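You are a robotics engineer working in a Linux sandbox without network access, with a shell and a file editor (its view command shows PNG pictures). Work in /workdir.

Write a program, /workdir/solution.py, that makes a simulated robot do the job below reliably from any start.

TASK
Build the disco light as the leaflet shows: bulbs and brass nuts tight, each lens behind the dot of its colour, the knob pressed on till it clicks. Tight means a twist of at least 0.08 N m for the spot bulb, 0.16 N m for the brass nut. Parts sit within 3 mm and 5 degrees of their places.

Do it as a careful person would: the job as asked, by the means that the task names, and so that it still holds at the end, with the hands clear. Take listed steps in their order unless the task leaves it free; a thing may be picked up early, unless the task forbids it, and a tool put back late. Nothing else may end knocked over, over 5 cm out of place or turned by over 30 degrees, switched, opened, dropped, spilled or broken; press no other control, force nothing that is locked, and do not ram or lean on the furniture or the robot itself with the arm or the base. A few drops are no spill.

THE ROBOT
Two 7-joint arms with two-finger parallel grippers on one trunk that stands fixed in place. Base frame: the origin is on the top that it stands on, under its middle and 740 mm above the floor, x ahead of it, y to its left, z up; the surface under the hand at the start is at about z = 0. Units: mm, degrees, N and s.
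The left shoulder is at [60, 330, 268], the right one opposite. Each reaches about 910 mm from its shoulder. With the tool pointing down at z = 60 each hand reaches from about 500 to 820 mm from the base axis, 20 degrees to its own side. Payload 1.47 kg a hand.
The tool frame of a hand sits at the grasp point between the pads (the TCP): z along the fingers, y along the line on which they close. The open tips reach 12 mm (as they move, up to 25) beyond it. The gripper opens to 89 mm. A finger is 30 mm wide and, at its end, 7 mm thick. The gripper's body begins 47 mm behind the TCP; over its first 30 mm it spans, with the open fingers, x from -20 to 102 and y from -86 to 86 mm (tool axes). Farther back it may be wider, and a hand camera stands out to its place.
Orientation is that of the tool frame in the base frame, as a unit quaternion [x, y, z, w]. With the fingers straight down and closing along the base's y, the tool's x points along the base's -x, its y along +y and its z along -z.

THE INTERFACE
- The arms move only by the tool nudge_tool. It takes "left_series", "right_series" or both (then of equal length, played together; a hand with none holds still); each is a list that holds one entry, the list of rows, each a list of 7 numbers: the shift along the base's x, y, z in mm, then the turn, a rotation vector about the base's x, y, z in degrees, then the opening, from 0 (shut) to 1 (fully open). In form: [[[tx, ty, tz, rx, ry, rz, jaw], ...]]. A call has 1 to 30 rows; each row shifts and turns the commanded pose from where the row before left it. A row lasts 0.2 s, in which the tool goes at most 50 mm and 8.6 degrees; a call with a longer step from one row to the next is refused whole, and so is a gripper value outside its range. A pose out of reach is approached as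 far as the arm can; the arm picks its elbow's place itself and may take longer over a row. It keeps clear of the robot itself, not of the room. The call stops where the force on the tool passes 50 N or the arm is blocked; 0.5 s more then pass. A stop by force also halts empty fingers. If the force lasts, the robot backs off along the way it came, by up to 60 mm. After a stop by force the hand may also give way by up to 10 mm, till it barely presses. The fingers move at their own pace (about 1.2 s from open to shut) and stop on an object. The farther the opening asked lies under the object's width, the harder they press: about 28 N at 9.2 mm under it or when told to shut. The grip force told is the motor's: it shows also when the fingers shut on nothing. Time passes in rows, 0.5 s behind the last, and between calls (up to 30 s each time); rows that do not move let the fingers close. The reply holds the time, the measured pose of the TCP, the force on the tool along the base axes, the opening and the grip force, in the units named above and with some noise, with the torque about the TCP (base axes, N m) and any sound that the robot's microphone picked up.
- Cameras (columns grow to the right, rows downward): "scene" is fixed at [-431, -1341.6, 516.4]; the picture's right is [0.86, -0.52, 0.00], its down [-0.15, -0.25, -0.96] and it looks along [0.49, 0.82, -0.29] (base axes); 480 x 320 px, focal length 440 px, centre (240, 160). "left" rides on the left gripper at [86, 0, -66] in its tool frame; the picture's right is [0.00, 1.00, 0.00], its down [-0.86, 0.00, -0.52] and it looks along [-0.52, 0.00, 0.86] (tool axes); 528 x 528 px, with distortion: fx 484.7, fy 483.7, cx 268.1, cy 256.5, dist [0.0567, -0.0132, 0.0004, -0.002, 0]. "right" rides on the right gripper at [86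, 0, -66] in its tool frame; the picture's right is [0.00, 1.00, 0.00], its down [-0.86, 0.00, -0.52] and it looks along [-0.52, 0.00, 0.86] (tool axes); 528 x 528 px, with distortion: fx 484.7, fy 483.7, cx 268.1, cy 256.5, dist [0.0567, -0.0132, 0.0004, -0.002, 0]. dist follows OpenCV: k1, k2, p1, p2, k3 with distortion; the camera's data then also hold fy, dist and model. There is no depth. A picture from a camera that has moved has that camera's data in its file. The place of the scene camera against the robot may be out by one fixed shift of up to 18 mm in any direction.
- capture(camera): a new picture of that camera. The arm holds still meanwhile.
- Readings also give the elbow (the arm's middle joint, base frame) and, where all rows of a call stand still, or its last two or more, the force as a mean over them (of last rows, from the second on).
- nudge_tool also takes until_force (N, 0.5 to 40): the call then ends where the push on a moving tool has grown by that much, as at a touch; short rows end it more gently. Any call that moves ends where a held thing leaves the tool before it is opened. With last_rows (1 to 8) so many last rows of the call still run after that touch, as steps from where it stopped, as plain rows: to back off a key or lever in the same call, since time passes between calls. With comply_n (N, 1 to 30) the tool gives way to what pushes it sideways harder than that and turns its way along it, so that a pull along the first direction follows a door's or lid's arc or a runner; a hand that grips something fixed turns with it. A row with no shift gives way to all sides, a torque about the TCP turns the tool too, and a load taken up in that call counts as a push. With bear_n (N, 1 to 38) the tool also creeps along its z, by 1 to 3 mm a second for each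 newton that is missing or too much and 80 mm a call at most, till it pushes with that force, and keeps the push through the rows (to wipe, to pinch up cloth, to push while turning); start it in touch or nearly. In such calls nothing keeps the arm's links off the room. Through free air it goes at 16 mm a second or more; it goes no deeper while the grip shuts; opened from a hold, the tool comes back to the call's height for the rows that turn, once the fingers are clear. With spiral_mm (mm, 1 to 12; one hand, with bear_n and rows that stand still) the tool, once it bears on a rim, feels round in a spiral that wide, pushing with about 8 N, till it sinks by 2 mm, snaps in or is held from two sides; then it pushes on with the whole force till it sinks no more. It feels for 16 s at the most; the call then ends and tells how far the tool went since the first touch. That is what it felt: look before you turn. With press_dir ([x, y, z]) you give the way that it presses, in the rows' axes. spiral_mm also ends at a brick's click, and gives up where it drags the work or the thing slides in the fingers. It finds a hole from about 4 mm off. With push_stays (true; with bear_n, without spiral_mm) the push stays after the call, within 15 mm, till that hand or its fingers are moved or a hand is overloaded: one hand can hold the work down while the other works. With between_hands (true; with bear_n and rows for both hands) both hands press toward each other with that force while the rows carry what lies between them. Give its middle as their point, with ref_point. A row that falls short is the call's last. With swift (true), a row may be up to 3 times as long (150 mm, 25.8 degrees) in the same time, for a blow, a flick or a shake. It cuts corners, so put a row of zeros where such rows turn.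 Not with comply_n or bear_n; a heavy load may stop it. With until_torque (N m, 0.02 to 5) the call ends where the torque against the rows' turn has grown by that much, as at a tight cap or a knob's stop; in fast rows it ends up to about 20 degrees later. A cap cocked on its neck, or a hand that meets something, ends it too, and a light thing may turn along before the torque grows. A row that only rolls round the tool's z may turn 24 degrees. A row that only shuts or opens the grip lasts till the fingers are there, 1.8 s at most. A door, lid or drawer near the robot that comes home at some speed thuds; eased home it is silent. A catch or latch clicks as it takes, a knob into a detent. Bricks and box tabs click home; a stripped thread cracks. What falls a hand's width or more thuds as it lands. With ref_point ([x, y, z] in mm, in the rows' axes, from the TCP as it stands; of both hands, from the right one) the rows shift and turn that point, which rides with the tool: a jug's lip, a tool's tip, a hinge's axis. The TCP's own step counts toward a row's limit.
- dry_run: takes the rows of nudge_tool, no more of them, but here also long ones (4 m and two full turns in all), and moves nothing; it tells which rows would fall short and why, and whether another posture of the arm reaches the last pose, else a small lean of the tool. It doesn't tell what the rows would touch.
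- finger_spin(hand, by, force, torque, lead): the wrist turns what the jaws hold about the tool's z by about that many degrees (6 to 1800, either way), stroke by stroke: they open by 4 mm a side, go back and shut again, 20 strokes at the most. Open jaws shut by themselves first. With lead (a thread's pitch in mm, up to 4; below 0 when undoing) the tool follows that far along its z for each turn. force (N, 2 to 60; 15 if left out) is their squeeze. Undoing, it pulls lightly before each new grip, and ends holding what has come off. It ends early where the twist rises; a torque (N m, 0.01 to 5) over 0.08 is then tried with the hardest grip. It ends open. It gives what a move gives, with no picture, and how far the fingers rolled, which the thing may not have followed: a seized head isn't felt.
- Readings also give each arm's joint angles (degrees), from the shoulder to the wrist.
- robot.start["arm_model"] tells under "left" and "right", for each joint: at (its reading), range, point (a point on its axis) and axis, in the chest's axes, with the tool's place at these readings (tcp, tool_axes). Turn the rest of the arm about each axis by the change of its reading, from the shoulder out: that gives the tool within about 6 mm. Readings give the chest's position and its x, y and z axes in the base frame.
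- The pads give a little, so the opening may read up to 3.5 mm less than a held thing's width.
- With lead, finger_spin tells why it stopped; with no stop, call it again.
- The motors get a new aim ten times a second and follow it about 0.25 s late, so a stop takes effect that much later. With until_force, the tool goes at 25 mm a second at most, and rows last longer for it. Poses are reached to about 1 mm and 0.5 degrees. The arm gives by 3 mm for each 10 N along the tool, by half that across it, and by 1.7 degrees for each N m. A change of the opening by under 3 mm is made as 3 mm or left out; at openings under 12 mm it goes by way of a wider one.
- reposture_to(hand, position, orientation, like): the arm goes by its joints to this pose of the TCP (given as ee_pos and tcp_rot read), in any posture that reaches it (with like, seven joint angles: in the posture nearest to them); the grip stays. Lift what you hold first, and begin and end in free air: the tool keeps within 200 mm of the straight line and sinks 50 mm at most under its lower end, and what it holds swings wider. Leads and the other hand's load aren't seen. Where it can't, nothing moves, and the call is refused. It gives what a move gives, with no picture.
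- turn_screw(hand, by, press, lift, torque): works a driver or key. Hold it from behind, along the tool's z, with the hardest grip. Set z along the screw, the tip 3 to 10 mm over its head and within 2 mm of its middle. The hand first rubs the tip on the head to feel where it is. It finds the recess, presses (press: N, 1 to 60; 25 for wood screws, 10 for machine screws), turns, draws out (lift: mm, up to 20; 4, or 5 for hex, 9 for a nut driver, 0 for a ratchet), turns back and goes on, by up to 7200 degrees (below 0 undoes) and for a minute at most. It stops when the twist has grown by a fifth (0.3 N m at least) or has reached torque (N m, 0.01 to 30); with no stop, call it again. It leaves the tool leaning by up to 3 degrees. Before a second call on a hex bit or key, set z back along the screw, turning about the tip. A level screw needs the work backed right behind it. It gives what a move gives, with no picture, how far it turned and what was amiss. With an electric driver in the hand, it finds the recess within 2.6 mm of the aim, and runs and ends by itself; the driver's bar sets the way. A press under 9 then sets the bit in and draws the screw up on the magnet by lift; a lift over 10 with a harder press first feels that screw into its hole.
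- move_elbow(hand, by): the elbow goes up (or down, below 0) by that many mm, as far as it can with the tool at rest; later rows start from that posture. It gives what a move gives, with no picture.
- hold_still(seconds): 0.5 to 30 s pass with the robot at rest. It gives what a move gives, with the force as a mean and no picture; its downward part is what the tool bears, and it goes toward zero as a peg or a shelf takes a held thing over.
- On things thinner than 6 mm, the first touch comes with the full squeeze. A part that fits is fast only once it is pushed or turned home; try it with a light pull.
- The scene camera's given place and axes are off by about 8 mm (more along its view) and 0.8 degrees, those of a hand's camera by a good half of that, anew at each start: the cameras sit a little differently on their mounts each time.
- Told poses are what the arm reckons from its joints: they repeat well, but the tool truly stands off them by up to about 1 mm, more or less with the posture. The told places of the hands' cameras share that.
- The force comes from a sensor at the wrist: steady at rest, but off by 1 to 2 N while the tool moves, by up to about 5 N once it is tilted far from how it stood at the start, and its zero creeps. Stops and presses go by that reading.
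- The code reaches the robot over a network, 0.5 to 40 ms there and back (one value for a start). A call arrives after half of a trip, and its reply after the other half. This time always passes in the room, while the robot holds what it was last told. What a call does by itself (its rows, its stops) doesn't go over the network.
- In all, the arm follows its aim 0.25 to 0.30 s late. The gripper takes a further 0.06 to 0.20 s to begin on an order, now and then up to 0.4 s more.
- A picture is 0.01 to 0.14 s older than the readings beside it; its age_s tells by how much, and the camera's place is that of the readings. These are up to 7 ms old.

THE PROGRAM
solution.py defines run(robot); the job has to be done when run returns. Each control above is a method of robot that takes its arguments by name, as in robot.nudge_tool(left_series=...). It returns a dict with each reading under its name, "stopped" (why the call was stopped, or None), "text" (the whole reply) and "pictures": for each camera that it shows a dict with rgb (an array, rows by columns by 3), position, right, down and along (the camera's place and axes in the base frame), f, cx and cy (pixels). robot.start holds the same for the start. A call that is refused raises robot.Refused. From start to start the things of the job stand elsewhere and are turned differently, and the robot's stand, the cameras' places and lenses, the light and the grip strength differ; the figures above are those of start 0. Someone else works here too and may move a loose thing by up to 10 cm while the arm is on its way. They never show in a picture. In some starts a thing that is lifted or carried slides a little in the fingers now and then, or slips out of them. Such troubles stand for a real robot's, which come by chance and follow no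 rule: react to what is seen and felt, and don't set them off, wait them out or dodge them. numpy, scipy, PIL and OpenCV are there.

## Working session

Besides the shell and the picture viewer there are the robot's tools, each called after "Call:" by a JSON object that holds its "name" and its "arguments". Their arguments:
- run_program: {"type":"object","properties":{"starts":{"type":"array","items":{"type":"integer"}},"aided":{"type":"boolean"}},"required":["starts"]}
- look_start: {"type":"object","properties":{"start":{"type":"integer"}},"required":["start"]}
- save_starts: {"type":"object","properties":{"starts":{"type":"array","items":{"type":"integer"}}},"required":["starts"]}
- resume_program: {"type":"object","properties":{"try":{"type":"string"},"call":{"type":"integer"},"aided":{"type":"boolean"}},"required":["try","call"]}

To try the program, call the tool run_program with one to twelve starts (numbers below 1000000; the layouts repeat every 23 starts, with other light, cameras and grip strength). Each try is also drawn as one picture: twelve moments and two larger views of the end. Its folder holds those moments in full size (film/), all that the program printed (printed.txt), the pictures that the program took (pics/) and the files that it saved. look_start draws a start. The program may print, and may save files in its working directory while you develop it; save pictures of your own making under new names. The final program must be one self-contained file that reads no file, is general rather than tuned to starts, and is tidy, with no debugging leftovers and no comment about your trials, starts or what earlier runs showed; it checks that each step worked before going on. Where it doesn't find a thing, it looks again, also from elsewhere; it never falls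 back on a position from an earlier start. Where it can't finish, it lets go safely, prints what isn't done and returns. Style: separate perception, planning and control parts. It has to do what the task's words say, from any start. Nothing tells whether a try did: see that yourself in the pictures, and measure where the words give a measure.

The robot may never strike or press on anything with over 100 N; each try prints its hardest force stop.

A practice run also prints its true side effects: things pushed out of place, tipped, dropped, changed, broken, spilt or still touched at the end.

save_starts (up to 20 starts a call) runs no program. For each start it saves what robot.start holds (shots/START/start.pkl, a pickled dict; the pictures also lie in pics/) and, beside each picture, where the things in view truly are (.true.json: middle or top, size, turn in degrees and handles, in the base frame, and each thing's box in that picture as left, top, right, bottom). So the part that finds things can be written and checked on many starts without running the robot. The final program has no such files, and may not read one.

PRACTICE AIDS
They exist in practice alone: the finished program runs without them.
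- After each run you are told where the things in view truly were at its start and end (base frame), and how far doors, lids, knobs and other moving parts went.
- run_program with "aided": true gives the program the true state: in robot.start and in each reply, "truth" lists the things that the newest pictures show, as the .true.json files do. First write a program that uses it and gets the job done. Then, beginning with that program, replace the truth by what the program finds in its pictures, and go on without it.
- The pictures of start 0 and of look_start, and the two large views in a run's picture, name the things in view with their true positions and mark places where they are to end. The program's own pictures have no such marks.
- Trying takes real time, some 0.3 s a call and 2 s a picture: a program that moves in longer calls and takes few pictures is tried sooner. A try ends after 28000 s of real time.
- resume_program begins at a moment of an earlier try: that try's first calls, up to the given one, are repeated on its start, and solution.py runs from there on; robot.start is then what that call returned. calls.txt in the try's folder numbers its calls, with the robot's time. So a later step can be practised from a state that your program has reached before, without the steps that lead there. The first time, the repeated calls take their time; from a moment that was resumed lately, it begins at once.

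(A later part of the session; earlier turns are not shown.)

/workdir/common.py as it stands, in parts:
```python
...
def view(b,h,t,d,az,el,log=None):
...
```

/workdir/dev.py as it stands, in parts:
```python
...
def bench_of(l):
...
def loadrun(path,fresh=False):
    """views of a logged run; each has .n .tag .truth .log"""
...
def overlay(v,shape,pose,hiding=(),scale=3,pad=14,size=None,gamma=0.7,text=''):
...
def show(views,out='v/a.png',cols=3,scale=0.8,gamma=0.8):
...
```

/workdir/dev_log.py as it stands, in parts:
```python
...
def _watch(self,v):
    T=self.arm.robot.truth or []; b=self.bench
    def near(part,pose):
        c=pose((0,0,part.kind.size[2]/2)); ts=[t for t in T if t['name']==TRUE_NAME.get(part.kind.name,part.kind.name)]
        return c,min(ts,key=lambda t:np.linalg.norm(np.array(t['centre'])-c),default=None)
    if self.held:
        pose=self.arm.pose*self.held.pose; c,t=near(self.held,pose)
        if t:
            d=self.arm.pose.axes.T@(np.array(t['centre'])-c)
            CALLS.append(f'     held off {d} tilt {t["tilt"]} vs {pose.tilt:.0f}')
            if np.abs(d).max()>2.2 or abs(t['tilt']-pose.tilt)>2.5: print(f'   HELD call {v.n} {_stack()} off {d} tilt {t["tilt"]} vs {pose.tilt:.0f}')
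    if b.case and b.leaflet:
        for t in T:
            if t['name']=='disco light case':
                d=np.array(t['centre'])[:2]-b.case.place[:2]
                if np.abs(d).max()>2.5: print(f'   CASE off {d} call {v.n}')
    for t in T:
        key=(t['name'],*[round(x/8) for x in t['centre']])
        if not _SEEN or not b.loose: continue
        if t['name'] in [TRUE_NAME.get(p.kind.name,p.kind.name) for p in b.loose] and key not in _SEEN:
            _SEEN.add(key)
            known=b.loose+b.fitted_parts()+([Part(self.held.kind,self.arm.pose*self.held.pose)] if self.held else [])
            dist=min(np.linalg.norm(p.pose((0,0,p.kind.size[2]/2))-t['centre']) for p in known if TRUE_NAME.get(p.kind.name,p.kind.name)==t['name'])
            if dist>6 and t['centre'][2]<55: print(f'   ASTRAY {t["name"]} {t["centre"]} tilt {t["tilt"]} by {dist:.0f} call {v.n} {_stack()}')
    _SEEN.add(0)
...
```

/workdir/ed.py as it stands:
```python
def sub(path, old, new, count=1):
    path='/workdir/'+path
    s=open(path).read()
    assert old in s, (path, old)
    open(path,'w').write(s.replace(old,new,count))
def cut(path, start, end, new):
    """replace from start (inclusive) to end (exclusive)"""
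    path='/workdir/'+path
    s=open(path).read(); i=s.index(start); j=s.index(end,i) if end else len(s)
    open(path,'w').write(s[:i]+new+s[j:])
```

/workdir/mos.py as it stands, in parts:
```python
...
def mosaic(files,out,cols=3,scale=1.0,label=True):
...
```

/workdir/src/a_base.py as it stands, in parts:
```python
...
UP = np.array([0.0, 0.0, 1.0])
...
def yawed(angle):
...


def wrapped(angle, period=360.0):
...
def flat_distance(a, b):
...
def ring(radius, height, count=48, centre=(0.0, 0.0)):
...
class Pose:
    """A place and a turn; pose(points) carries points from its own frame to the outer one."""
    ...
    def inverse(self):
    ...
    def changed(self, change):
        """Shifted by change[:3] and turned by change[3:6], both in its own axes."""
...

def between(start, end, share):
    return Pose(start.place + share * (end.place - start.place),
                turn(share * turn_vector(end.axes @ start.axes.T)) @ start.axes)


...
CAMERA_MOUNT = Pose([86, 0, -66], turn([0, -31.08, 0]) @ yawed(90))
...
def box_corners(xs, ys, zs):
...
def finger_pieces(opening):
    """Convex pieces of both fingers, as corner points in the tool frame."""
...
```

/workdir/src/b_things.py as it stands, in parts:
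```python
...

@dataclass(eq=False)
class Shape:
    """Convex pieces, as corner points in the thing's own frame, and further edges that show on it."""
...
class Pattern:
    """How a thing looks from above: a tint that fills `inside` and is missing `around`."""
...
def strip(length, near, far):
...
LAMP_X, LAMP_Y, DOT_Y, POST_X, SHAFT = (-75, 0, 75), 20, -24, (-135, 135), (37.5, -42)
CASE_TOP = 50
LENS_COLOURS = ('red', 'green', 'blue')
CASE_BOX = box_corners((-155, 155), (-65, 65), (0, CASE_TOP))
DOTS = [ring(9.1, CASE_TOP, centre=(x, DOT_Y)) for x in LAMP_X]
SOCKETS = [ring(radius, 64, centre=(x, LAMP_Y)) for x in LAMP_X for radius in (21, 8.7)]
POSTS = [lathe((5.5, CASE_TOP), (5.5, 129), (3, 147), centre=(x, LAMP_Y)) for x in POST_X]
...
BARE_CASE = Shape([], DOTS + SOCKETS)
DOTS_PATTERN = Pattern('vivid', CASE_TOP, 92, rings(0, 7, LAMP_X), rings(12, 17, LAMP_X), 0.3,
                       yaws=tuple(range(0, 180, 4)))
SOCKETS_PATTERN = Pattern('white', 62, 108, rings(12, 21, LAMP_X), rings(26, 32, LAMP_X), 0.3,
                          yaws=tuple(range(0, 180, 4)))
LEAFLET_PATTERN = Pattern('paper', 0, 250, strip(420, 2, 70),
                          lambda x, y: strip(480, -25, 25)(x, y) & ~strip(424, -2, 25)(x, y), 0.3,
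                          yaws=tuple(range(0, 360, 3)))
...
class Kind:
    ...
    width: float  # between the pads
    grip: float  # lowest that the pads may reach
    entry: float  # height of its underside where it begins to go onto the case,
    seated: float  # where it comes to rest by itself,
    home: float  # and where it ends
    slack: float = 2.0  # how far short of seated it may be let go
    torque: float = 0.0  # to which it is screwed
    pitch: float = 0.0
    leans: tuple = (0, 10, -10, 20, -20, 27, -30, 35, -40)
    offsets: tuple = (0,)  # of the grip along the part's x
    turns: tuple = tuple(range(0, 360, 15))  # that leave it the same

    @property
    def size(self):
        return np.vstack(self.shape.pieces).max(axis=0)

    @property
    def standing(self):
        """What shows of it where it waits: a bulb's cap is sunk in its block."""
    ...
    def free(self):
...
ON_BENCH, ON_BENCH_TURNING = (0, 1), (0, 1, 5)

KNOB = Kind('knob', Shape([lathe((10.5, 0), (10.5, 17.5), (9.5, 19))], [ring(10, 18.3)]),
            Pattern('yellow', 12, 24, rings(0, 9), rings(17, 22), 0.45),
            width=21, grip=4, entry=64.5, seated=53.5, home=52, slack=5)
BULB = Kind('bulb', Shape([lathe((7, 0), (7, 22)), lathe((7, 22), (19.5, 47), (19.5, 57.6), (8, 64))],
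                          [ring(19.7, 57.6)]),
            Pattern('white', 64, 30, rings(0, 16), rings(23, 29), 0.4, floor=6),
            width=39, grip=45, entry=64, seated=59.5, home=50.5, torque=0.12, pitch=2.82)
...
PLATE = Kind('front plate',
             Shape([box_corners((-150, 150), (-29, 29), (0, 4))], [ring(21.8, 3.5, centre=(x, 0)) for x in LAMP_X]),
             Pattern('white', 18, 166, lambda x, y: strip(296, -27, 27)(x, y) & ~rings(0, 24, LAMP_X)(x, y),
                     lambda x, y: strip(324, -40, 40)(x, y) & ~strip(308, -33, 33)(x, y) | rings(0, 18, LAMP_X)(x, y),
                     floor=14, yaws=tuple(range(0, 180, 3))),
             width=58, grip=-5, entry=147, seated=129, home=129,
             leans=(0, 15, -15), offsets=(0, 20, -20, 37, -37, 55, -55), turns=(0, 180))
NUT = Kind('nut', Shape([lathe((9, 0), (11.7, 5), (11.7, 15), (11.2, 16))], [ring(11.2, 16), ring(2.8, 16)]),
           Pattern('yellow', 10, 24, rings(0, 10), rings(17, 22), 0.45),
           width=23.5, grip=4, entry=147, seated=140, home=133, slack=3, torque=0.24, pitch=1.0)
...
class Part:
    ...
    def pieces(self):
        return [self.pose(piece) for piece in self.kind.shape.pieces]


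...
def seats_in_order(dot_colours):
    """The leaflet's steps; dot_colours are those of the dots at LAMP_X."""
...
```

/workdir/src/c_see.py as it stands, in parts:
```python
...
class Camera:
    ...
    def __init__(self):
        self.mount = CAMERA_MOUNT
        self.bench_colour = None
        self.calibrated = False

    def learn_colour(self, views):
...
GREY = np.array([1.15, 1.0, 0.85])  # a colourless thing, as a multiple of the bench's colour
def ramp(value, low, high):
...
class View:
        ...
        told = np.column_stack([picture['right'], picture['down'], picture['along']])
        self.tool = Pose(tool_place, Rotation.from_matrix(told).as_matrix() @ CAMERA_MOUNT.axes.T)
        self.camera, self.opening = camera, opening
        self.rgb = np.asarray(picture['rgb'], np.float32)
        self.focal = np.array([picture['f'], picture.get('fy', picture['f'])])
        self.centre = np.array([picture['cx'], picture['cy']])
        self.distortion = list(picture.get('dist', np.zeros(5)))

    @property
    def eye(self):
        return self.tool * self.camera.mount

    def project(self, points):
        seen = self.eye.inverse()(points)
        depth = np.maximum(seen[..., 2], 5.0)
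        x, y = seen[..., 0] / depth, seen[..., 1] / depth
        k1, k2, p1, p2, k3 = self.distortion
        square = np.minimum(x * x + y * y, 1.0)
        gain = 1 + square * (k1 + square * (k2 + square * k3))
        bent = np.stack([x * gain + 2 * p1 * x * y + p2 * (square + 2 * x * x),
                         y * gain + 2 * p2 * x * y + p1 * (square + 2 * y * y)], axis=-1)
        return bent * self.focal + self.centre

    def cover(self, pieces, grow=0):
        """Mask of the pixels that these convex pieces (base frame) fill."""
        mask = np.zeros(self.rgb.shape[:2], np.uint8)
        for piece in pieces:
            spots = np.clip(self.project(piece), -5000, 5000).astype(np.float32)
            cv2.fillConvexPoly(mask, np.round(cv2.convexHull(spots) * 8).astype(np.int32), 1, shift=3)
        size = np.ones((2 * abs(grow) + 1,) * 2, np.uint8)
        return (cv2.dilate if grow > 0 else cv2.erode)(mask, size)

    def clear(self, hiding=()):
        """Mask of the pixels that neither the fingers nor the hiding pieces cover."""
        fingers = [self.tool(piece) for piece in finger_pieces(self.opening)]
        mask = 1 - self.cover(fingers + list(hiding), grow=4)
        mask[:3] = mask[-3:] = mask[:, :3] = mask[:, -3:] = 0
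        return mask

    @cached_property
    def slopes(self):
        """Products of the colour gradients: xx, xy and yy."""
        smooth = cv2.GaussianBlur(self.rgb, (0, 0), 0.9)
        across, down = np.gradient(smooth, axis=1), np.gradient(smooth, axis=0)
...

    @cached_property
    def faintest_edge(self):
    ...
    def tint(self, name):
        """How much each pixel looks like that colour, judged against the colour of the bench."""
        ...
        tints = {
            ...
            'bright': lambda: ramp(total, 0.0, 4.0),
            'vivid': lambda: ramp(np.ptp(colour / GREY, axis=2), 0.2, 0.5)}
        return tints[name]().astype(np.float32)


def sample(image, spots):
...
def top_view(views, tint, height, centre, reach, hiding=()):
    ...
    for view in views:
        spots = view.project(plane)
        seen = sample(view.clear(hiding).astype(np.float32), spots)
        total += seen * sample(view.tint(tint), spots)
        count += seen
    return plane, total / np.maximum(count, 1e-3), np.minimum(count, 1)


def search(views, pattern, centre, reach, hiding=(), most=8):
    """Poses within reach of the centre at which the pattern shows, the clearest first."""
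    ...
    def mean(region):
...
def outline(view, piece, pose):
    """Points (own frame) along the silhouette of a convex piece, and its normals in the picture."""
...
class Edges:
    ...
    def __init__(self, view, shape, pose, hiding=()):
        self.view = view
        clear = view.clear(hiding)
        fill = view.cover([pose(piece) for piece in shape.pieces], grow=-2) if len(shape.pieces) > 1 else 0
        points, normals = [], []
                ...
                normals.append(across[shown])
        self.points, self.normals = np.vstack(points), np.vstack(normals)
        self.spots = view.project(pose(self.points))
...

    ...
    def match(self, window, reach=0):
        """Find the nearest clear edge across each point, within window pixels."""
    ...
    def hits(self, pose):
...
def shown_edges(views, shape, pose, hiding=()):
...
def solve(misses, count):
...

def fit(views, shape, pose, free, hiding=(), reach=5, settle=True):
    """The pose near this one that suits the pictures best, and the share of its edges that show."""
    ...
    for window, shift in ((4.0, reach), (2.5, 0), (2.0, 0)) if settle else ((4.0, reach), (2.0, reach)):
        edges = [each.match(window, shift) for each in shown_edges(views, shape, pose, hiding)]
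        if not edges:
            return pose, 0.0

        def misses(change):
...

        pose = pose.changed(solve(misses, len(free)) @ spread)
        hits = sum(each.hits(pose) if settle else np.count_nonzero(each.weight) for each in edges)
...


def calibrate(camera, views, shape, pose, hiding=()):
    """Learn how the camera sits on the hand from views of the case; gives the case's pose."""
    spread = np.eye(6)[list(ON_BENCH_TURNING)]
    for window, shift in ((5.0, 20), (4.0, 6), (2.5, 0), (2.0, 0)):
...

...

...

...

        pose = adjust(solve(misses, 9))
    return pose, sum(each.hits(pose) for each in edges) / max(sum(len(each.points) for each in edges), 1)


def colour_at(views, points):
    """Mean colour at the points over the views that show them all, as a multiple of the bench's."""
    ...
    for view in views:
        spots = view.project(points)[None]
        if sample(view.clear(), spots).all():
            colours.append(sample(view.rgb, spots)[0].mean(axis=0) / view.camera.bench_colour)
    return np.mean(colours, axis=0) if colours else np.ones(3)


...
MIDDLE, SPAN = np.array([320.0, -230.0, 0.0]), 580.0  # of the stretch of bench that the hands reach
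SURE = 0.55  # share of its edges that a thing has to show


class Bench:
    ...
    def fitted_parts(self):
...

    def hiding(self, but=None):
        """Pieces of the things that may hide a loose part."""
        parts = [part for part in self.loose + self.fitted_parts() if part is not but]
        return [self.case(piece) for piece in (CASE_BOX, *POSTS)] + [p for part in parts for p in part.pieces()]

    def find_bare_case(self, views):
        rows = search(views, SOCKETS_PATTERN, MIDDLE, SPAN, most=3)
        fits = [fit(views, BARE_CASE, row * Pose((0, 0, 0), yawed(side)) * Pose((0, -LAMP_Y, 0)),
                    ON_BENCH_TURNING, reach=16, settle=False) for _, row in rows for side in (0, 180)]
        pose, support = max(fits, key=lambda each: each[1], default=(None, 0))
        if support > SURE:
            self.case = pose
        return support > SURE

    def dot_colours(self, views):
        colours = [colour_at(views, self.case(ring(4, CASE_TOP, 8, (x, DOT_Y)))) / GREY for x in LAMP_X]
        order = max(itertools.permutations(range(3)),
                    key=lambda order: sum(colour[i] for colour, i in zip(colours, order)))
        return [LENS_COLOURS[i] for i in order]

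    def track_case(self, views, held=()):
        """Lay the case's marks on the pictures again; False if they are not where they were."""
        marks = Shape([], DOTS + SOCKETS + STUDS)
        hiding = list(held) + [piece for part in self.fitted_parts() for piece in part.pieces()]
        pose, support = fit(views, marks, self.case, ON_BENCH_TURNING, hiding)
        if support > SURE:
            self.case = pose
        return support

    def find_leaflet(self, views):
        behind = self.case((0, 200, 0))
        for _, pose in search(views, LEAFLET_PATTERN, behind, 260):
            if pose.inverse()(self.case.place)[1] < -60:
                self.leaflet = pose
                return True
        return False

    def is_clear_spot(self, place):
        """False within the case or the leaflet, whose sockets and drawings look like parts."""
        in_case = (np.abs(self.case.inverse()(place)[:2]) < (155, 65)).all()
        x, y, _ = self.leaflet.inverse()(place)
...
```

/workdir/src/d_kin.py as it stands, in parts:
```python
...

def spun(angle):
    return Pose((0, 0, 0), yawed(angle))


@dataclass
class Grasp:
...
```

```bash
cd /workdir; rm -rf src_ctx3; cp -r src src_ctx3; python3 - <<'E'
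from ed import *
# ---------- things
f='src/b_things.py'
cut(f,"DOTS_PATTERN =","SOCKETS_PATTERN","""CASE_PATTERN = Pattern('foreign', 40, 196, strip(300, -60, 60),
                       lambda x, y: strip(350, -85, 85)(x, y) & ~strip(322, -71, 71)(x, y), 0.25,
                       yaws=tuple(range(0, 180, 3)))
""")
cut(f,"    leans: tuple =","    turns: tuple","""    grips: tuple = ROUND_GRIPS  # lean of the hand, and how far along the part's x it takes hold
""")
sub(f,"@dataclass(eq=False)\nclass Kind:","""ROUND_GRIPS = (*((lean, 0) for lean in (0, 10, -10, 20, -20, 27, -30, 35, -40)), (35, -4), (35, -8), (45, -6))


@dataclass(eq=False)
class Kind:""")
cut(f,"    @property\n    def free(self):","KNOB = Kind","""    @property
    def is_round(self):
        return len(self.turns) > 2

    @property
    def depth(self):
        \"\"\"How far it sinks by itself.\"\"\"
        return self.entry - self.seated


""")
sub(f,"             leans=(0, 15, -15), offsets=(0, 20, -20, 37, -37, 55, -55), turns=(0, 180))",
"""             grips=tuple(itertools.product((0, 15, -15), (0, 20, -20, 37, -37, 55, -55))), turns=(0, 180))
PLATE_SLICES = [box_corners((x - 2.5, x + 2.5), (side * hole, side * 29), (0, 4))
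                for x in np.arange(-147.5, 150, 5) for side in (1, -1)
                for hole in [np.sqrt(max(21.8 ** 2 - (np.abs(x - np.array(LAMP_X)).min() + 2.5) ** 2, 0))]]""")
sub(f,"""        return [self.pose(piece) for piece in self.kind.shape.pieces]
""","""        \"\"\"The convex pieces by which it hides what lies behind it.\"\"\"
        return [self.pose(piece) for piece in (PLATE_SLICES if self.kind is PLATE else self.kind.shape.pieces)]
""")

# ---------- perception
f='src/c_see.py'
sub(f,"        self.calibrated = False\n","        self.is_calibrated = False\n")
cut(f,"    def cover(self","    @cached_property\n    def slopes",'''    def paint(self, pieces, values, blank):
        """A picture in which convex pieces (base frame) are filled with their values, one after the other."""
        image = np.full(self.rgb.shape[:2], blank, np.float32)
        for piece, value in zip(pieces, values):
            spots = np.clip(self.project(piece), -5000, 5000).astype(np.float32)
            cv2.fillConvexPoly(image, np.round(cv2.convexHull(spots) * 8).astype(np.int32), value, shift=3)
        return image

    def sight(self, hiding=()):
        """A test for points (n, m, 3): are they in the picture, and neither behind a finger nor under a piece?"""
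        hiding = sorted(hiding, key=lambda piece: piece[:, 2].max())
        fingers = [self.tool(piece) for piece in finger_pieces(self.opening)]
        tops = self.paint(hiding + fingers, [piece[:, 2].max() - 4 for piece in hiding] + [1e4] * len(fingers), -1e4)
        tops = cv2.dilate(tops, np.ones((9, 9)), borderValue=1e4)
        return lambda points: points[..., 2] > cv2.remap(tops, self.project(points).astype(np.float32), None,
                                                         cv2.INTER_NEAREST, borderValue=1e4)

''')
sub(f,"""            'vivid': lambda: ramp(np.ptp(colour / GREY, axis=2), 0.2, 0.5)}""","""            'foreign': lambda: np.maximum(ramp(np.ptp([red, green, blue], axis=0), 0.04, 0.09),
                                          1 - ramp(total, 0.6, 1.2))}""")
sub(f,"""        spots = view.project(plane)
        seen = sample(view.clear(hiding).astype(np.float32), spots)
        total += seen * sample(view.tint(tint), spots)
""","""        seen = view.sight(hiding)(plane)
        total += seen * sample(view.tint(tint), view.project(plane))
""")
cut(f,"        clear = view.clear(hiding)\n","        self.points, self.normals = np.vstack","""        shows = view.sight(hiding)
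        inner = cv2.erode(view.paint(map(pose, shape.pieces), itertools.repeat(1), 0), np.ones((5, 5)))
        points, normals = [], []
        for index, piece in enumerate(shape.pieces + shape.marks):
            rim, across = outline(view, piece, pose)
            shown = shows(pose(rim)[None])[0]
            if index < len(shape.pieces):
                shown &= sample(inner, view.project(pose(rim))[None])[0] < 0.5
            points.append(rim[shown])
            normals.append(across[shown])
""")
cut(f,"def fit(views","        edges = [each.match(window, shift) for each in shown_edges(views, shape, pose, hiding)]\n        if not",
'''WAYS = np.eye(6)  # in which a pose may be off: shifts along its own axes, then turns round them
ON_BENCH, UPWARD, TURNING, TIPPING = WAYS[:2], WAYS[2:3], WAYS[5:], WAYS[3:5]


def sideways(view, pose, point=(0, 0, 0)):
    """The two ways in which one picture tells well where a point (own frame) is: across the line of sight."""
    line = pose.inverse()(view.eye.place) - point
    return np.linalg.svd(line[None])[2][1:] @ WAYS[:3]


def fit(views, shape, pose, ways, hiding=(), reach=5, settle=True):
    """The pose near this one that suits the pictures best, and the share of its edges that show."""
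    spread = np.vstack(ways)
    support = 0.0
    for window, shift in ((4.0, reach), (2.5, 0), (2.0, 0)) if settle else ((4.0, reach), (2.0, reach)):
''')
sub(f,"solve(misses, len(free))","solve(misses, len(spread))")
sub(f,"def calibrate(camera, views, shape, pose, hiding=()):","def calibrate(camera, views, pose):")
sub(f,'''from views of the case; gives the case's pose."""
    spread = np.eye(6)[list(ON_BENCH_TURNING)]''','''from views of the bare case; gives the case's pose."""
    spread = np.vstack([ON_BENCH, TURNING])''')
sub(f,"""shown_edges(views, shape, pose, hiding)]

        mount, start = camera.mount, pose
""","""shown_edges(views, BARE_CASE, pose)]
        mount, start = camera.mount, pose
""")
sub(f,"""    return pose, sum(each.hits(pose) for each in edges) / max(sum(len(each.points) for each in edges), 1)
""","""    camera.is_calibrated = sum(each.hits(pose) for each in edges) > SURE * sum(len(each.points) for each in edges)
    if not camera.is_calibrated:
        camera.mount = CAMERA_MOUNT
    return pose
""")
sub(f,"""        spots = view.project(points)[None]
        if sample(view.clear(), spots).all():
            colours.append(sample(view.rgb, spots)[0].mean(axis=0) / view.camera.bench_colour)
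""","""        if view.sight()(points[None]).all():
            colours.append(sample(view.rgb, view.project(points)[None])[0].mean(axis=0) / view.camera.bench_colour)
""")
sub(f,"SURE = 0.55  # share of its edges that a thing has to show\n","")
sub(f,"WAYS = np.eye(6)","SURE = 0.55  # share of its edges that a thing has to show\nWAYS = np.eye(6)")
cut(f,"    def hiding(self",None,'''    def hiding(self, but=None):
        """Pieces of the things that may hide a loose part."""
        parts = [part for part in self.loose + self.fitted_parts() if part is not but]
        return [self.case(piece) for piece in (CASE_BOX, *POSTS)] + [p for part in parts for p in part.pieces()]

    def fit_case(self, views, pose, ways, held=(), **options):
        """Lay the marks of the case and of what is fitted to it on the pictures."""
        marks = [place(mark) for seat, place in self.fitted.items()
                 for mark in seat.kind.shape.pieces + seat.kind.shape.marks]
        hiding = [piece for seat, place in self.fitted.items() for piece in Part(seat.kind, pose * place).pieces()]
        return fit(views, Shape([], DOTS + SOCKETS + marks), pose, ways, hiding + list(held), **options)

    def find_case(self, views):
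        roughs = [found * spun(side) * Pose((0, -offset, 0)) for side in (0, 180)
                  for pattern, offset in ((SOCKETS_PATTERN, LAMP_Y), (CASE_PATTERN, 0))
                  for _, found in search(views, pattern, MIDDLE, SPAN, most=2)]
        fits = [self.fit_case(views, rough, (ON_BENCH, TURNING), reach=16, settle=False) for rough in roughs]
        pose, support = max(fits, key=lambda each: each[1], default=(None, 0))
        if support > SURE and views[0].camera.is_calibrated:
            pose, support = self.fit_case(views, pose, (ON_BENCH, TURNING))
        if support > SURE:
            self.case = pose
        return support > SURE

    def track_case(self, view, seat, held=None):
        """Lay the case on a picture of one of its seats again; False if it is not where it was."""
        ways = [sideways(view, self.case, seat.pose(seat.kind.seated).place)] + ([] if held else [TURNING])
        hiding = Part(held.kind, view.tool * held.pose).pieces() if held else []
        pose, support = self.fit_case([view], self.case, ways, hiding, reach=8)
        if support > SURE:
            self.case = pose
        return support > SURE

    def height_on(self, views, seat):
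        """How high the part stands on this seat; None if the pictures show none there."""
        kind = seat.kind
        fits = [fit(views, kind.standing, self.case * seat.pose(height), [UPWARD], reach=10)
                for height in {kind.home, kind.seated, kind.entry}]
        pose, support = max(fits, key=lambda each: each[1])
        return (self.case.inverse() * pose).place[2] if support > SURE else None

    def dot_colours(self, views):
        colours = [colour_at(views, self.case(ring(4, CASE_TOP, 8, (x, DOT_Y)))) / GREY for x in LAMP_X]
        order = max(itertools.permutations(range(3)),
                    key=lambda order: sum(colour[i] for colour, i in zip(colours, order)))
        return [LENS_COLOURS[i] for i in order]

    def find_leaflet(self, views):
        behind = self.case((0, 200, 0))
        for _, pose in search(views, LEAFLET_PATTERN, behind, 300):
            if pose.inverse()(self.case.place)[1] < -60:
                self.leaflet = pose
                return True
        return False

    def is_clear_spot(self, place):
        """False within the case or the leaflet, whose sockets and drawings look like parts."""
        in_case = (np.abs(self.case.inverse()(place)[:2]) < (155, 65)).all()
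        x, y, _ = self.leaflet.inverse()(place)
        return not in_case and not (abs(x) < 210 and y > 0)

    def sightings(self, views, kind, centre, reach):
        """Poses at which the views show a part of this kind that is not yet known, the surest first."""
        found = []
        for score, rough in search(views, kind.pattern, centre, reach):
            if not self.is_clear_spot(rough.place) or any(flat_distance(rough.place, part.pose.place) < 15
                                                          for part in self.loose):
                continue
            pose, support = fit(views, kind.standing, rough, [ON_BENCH] + [TURNING] * (not kind.is_round),
                                self.hiding())
            if kind in (KNOB, NUT):
                middle, top = (colour_at(views, pose(ring(radius, kind.size[2], 8))).sum() for radius in (1, 7))
                support *= (middle < 0.8 * top) == (kind is NUT)
            if support > SURE:
                found.append((score * support, pose))
        return [pose for _, pose in sorted(found, key=lambda each: -each[0])]

    def take_stock(self, views, kinds):
        """Look for one loose part for each of the kinds; gives the kinds that were not found."""
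        self.loose, missing = [], []
        for kind in dict.fromkeys(kinds):
            poses = self.sightings(views, kind, MIDDLE, SPAN)[:kinds.count(kind)]
            self.loose += [Part(kind, pose) for pose in poses]
            missing += [kind] * (kinds.count(kind) - len(poses))
        self.bulb_holes += [part.pose.place for part in self.loose if part.kind is BULB
                            and all(flat_distance(part.pose.place, hole) > 10 for hole in self.bulb_holes)]
        return missing

    def track_part(self, view, part):
        """Lay a loose part on a picture again; False if it is not where it was."""
        kind = part.kind
        ways = [sideways(view, part.pose, kind.size[2] * UP)] + [TURNING] * (not kind.is_round)
        pose, support = fit([view], kind.standing, part.pose, ways, self.hiding(but=part), reach=8)
        if support > SURE:
            part.pose = pose
        return support > SURE


def first_hold(view, held):
    """The pose in the tool of a part that has just been gripped."""
    pose = view.tool * held.pose
    fitted, support = fit([view], held.kind.standing, pose, [sideways(view, pose, held.kind.size[2] * UP)], reach=8)
    return view.tool.inverse() * fitted if support > SURE else held.pose


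def present_hold(view, held):
    """The pose in the tool of a part that may have slid or swung between the pads; None if it cannot be told."""
    pose = view.tool * held.pose
    (slid, sliding), (swung, swinging) = (fit([view], held.kind.shape, pose, ways, reach=30)
                                          for ways in ([UPWARD], [WAYS[::2]]))
    if max(sliding, swinging) < SURE:
        return None
    return view.tool.inverse() * (swung if swinging > sliding + 0.25 or sliding < SURE else slid)
''')
sub('src/a_base.py',"def between(start",'''def spun(angle):
    return Pose((0, 0, 0), yawed(angle))


def between(start''')
sub('src/d_kin.py','''def spun(angle):
    return Pose((0, 0, 0), yawed(angle))


''','')
E
cat > t4.py <<'E'
exec(open('dev.py').read())
import collections
R=collections.defaultdict(list); rng=np.random.default_rng(0)
for r in sys.argv[1:]:
    V,cam=loadrun(r); case=None
    for i,v in enumerate(V):
        b=bench_of(v.log)
        if v.tag=='put_on' or (v.tag=='' and not v.held and len(b.fitted)>len(V[i-1].log['fitted'])):
            b.case=case or b.case
            near=V[i-1].tag=='put_on'
            seats=seats_in_order(LENS_COLOURS); seat=seats[len(b.fitted)] if v.held else list(b.fitted)[-1]
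            if not v.held: b.fitted.pop(seat)
            k=seat.kind
            hid=Part(v.held.kind,v.tool*v.held.pose).pieces() if v.held else []
            if not v.held: b.fitted[seat]=seat.pose(k.home)
            ways=[sideways(v,b.case,seat.pose(k.seated).place)]+([] if v.held else [TURNING])
            p,s=b.fit_case([v],b.case,ways,hid,reach=8)
            a=rng.uniform(0,360); w=b.case.changed((*(yawed(a)@(rng.uniform(10,60),0,0)),0,0,rng.uniform(-8,8)))
            _,sw=b.fit_case([v],w,ways,hid,reach=8)
            t=[t for t in v.truth if t['name']=='disco light case'][0]
            out=[s,sw,np.linalg.norm(p.place-b.case.place),flat_distance(p.place,t['centre']),p.place[2],wrapped(p.yaw-t['yaw'])]
            if s>SURE: case=b.case=p
            if not v.held:
                fs=[fit([v],k.standing,b.case*seat.pose(h),[UPWARD],reach=10) for h in {k.home,k.seated,k.entry}]
                q,sq=max(fs,key=lambda e:e[1]); out+=[sq,(b.case.inverse()*q).place[2]-k.home]
            R[(k.name[-4:],'after' if not v.held else 'near' if near else 'hover')].append(out)
print('support wrong shift err z yaw | part support dz')
for k,a in sorted(R.items()):
    a=np.array(a); print(f'{str(k):20}',len(a),' '.join(f'{lo:5.2f}..{hi:5.2f}' for j,(lo,hi) in enumerate(zip(a.min(0),a.max(0)))))
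E
OMP_NUM_THREADS=1 python3 t4.py 021_start0 021_start3 021_start2 021_start5 021_start11 020_start1 020_start7
```

```text
support wrong shift err z yaw | part support dz
('bulb', 'after')    21  0.86.. 0.98  0.12.. 0.28  0.07.. 0.89  0.16.. 0.99 -0.24.. 0.59 -0.30.. 0.58  0.90.. 0.97 -0.83.. 0.41
('bulb', 'hover')    21  0.80.. 0.99  0.08.. 0.27  0.05.. 0.62  0.12.. 1.18 -0.26.. 0.33 -0.30.. 0.48
('bulb', 'near')     21  0.70.. 0.97  0.09.. 0.21  0.01.. 0.56  0.12.. 1.22 -0.27.. 0.51 -0.30.. 0.48
('knob', 'after')    7  0.70.. 0.92  0.12.. 0.22  0.10.. 0.36  0.28.. 1.04 -0.13.. 0.18 -0.14.. 0.48  0.82.. 0.91 -0.07.. 0.22
('knob', 'hover')    7  0.85.. 0.98  0.10.. 0.25  0.16.. 0.46  0.30.. 1.05 -0.24.. 0.00 -0.20.. 0.42
('knob', 'near')     7  0.74.. 0.83  0.10.. 0.22  0.15.. 0.52  0.36.. 1.19 -0.32.. 0.26 -0.20.. 0.42
('late', 'after')    6  0.77.. 0.93  0.10.. 0.20  0.02.. 1.22  0.53.. 1.40 -0.28.. 0.24 -0.38.. 0.53  0.57.. 0.71 -0.75.. 3.59
('late', 'hover')    6  0.69.. 0.76  0.16.. 0.29  0.26.. 0.69  0.05.. 1.72 -0.20.. 0.44 -0.35.. 1.06
('late', 'near')     6  0.66.. 0.86  0.14.. 0.34  0.30.. 0.60  0.30.. 1.81 -0.34.. 0.17 -0.35.. 1.06
('lens', 'after')    18  0.68.. 0.92  0.11.. 0.33  0.04.. 1.37  0.09.. 1.47 -0.15.. 0.45 -1.32.. 1.06  0.57.. 0.96 -1.86.. 0.10
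('lens', 'hover')    18  0.64.. 0.97  0.16.. 0.27  0.01.. 0.71  0.09.. 1.27 -0.22.. 0.38 -1.32.. 0.59
('lens', 'near')     18  0.61.. 0.89  0.10.. 0.25  0.09.. 0.61  0.16.. 1.03 -0.20.. 0.26 -1.32.. 0.59
('nut', 'after')     9  0.75.. 0.95  0.07.. 0.24  0.13.. 1.26  0.40.. 1.87 -0.63.. 0.90 -0.22.. 1.11  0.83.. 0.95 -0.56.. 0.97
('nut', 'hover')     10  0.57.. 0.99  0.10.. 0.30  0.12.. 2.49  0.29.. 1.91 -0.60.. 0.68 -0.38.. 1.11
('nut', 'near')      10  0.62.. 0.99  0.05.. 0.45  0.09.. 0.87  0.22.. 1.86 -0.50.. 0.63 -0.38.. 1.11
('rrel', 'after')    19  0.70.. 0.97  0.10.. 0.28  0.07.. 0.84  0.24.. 0.92 -0.17.. 0.52 -1.23.. 0.77  0.47.. 0.97 -0.60.. 5.94
('rrel', 'hover')    20  0.65.. 0.93  0.11.. 0.30  0.05.. 0.57  0.13.. 1.13 -0.16.. 0.58 -1.05.. 0.77
('rrel', 'near')     20  0.64.. 0.88  0.08.. 0.79  0.06.. 0.51  0.05.. 1.18 -0.26.. 0.63 -1.05.. 0.77
```

```bash
cd /workdir; python3 - <<'E'
from ed import *
f='src/c_see.py'
sub(f,"""        ways = [sideways(view, self.case, seat.pose(seat.kind.seated).place)] + ([] if held else [TURNING])
""","""        ways = [sideways(view, self.case, seat.pose(seat.kind.seated).place)]
        if seat.kind in (KNOB, BULB):  # later, too little of the case shows to tell how it is turned
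            ways.append(TURNING)
""")
sub(f,"""        fits = [fit(views, kind.standing, self.case * seat.pose(height), [UPWARD], reach=10)
                for height in {kind.home, kind.seated, kind.entry}]""","""        hiding = [piece for other, pose in self.fitted.items() if other is not seat
                  for piece in Part(other.kind, self.case * pose).pieces()]
        fits = [fit(views, kind.standing, self.case * seat.pose(height), [UPWARD], hiding, reach=10)
                for height in {kind.home, kind.seated, kind.entry}]""")
sub('t4.py',"([] if v.held else [TURNING])","([TURNING] if k in (KNOB,BULB) else [])")
sub('t4.py',"fs=[fit([v],k.standing,b.case*seat.pose(h),[UPWARD],reach=10)","hid=[pc for o,ps in b.fitted.items() if o is not seat for pc in Part(o.kind,b.case*ps).pieces()]; fs=[fit([v],k.standing,b.case*seat.pose(h),[UPWARD],hid,reach=10)")
sub('t4.py',"            R[(k.name","                if sq<0.68 or abs(out[-1])>1.6: IM.append(overlay(v,k.standing,q,hid,size=400,text=f'{r} {v.n} {sq:.2f} {out[-1]:.1f}'))\n            R[(k.name")
sub('t4.py',"R=coll","IM=[];R=coll")
open('t4.py','a').write("\nprint(len(IM)); mosaic(IM[:9],'v/a.png',3,1)\n")
E
OMP_NUM_THREADS=1 python3 t4.py 021_start0 021_start3 021_start2 021_start5 021_start11 020_start1 020_start7
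```

```text
support wrong shift err z yaw | part support dz
('bulb', 'after')    21  0.86.. 0.97  0.12.. 0.25  0.07.. 0.80  0.11.. 1.04 -0.20.. 0.53 -0.30.. 0.58  0.90.. 0.97 -0.84.. 0.42
('bulb', 'hover')    21  0.80.. 0.99  0.09.. 0.27  0.05.. 0.64  0.14.. 1.31 -0.24.. 0.25 -0.30.. 0.47
('bulb', 'near')     21  0.72.. 0.98  0.10.. 0.24  0.03.. 0.55  0.13.. 1.38 -0.27.. 0.44 -0.24.. 0.54
('knob', 'after')    7  0.70.. 0.93  0.12.. 0.27  0.09.. 0.36  0.29.. 1.03 -0.12.. 0.21 -0.14.. 0.48  0.82.. 0.92 -0.07.. 0.22
('knob', 'hover')    7  0.84.. 0.97  0.11.. 0.27  0.18.. 0.44  0.30.. 1.11 -0.23.. 0.04 -0.12.. 0.53
('knob', 'near')     7  0.72.. 0.84  0.11.. 0.25  0.02.. 0.55  0.44.. 1.19 -0.28.. 0.34  0.01.. 0.78
('late', 'after')    6  0.74.. 0.89  0.10.. 0.19  0.42.. 1.09  0.27.. 1.31 -0.20.. 0.47  0.04.. 0.46  0.74.. 1.00 -0.83.. 0.21
('late', 'hover')    6  0.61.. 0.78  0.14.. 0.26  0.08.. 0.97  0.08.. 1.82 -0.22.. 0.70  0.04.. 0.46
('late', 'near')     6  0.64.. 0.76  0.14.. 0.30  0.23.. 0.74  0.19.. 1.88 -0.27.. 0.42  0.04.. 0.46
('lens', 'after')    18  0.59.. 0.92  0.09.. 0.29  0.04.. 1.35  0.16.. 1.57 -0.20.. 0.60  0.04.. 0.46  0.60.. 0.96 -2.11.. 2.08
('lens', 'hover')    18  0.65.. 0.92  0.16.. 0.27  0.02.. 0.68  0.19.. 1.30 -0.15.. 0.32  0.04.. 0.46
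('lens', 'near')     18  0.56.. 0.88  0.09.. 0.25  0.09.. 0.62  0.10.. 1.13 -0.12.. 0.26  0.04.. 0.46
('nut', 'after')     9  0.70.. 0.95  0.09.. 0.27  0.07.. 1.12  0.11.. 1.09 -0.47.. 0.31  0.04.. 0.46  0.82.. 0.95 -0.70.. 1.43
('nut', 'hover')     10  0.70.. 0.99  0.10.. 0.29  0.16.. 1.36  0.30.. 1.59 -0.56.. 0.37  0.04.. 0.46
('nut', 'near')      10  0.73.. 0.99  0.00.. 0.51  0.19.. 0.88  0.05.. 1.52 -0.69.. 0.38  0.04.. 0.46
('rrel', 'after')    19  0.68.. 0.97  0.12.. 0.26  0.03.. 0.97  0.16.. 0.94 -0.21.. 0.51  0.04.. 0.58  0.78.. 0.97 -0.42.. 1.71
('rrel', 'hover')    20  0.65.. 0.91  0.10.. 0.34  0.09.. 0.55  0.18.. 1.19 -0.11.. 0.56  0.04.. 0.58
('rrel', 'near')     20  0.60.. 0.83  0.08.. 0.82  0.06.. 0.65  0.13.. 1.16 -0.26.. 0.57  0.04.. 0.58
5
```

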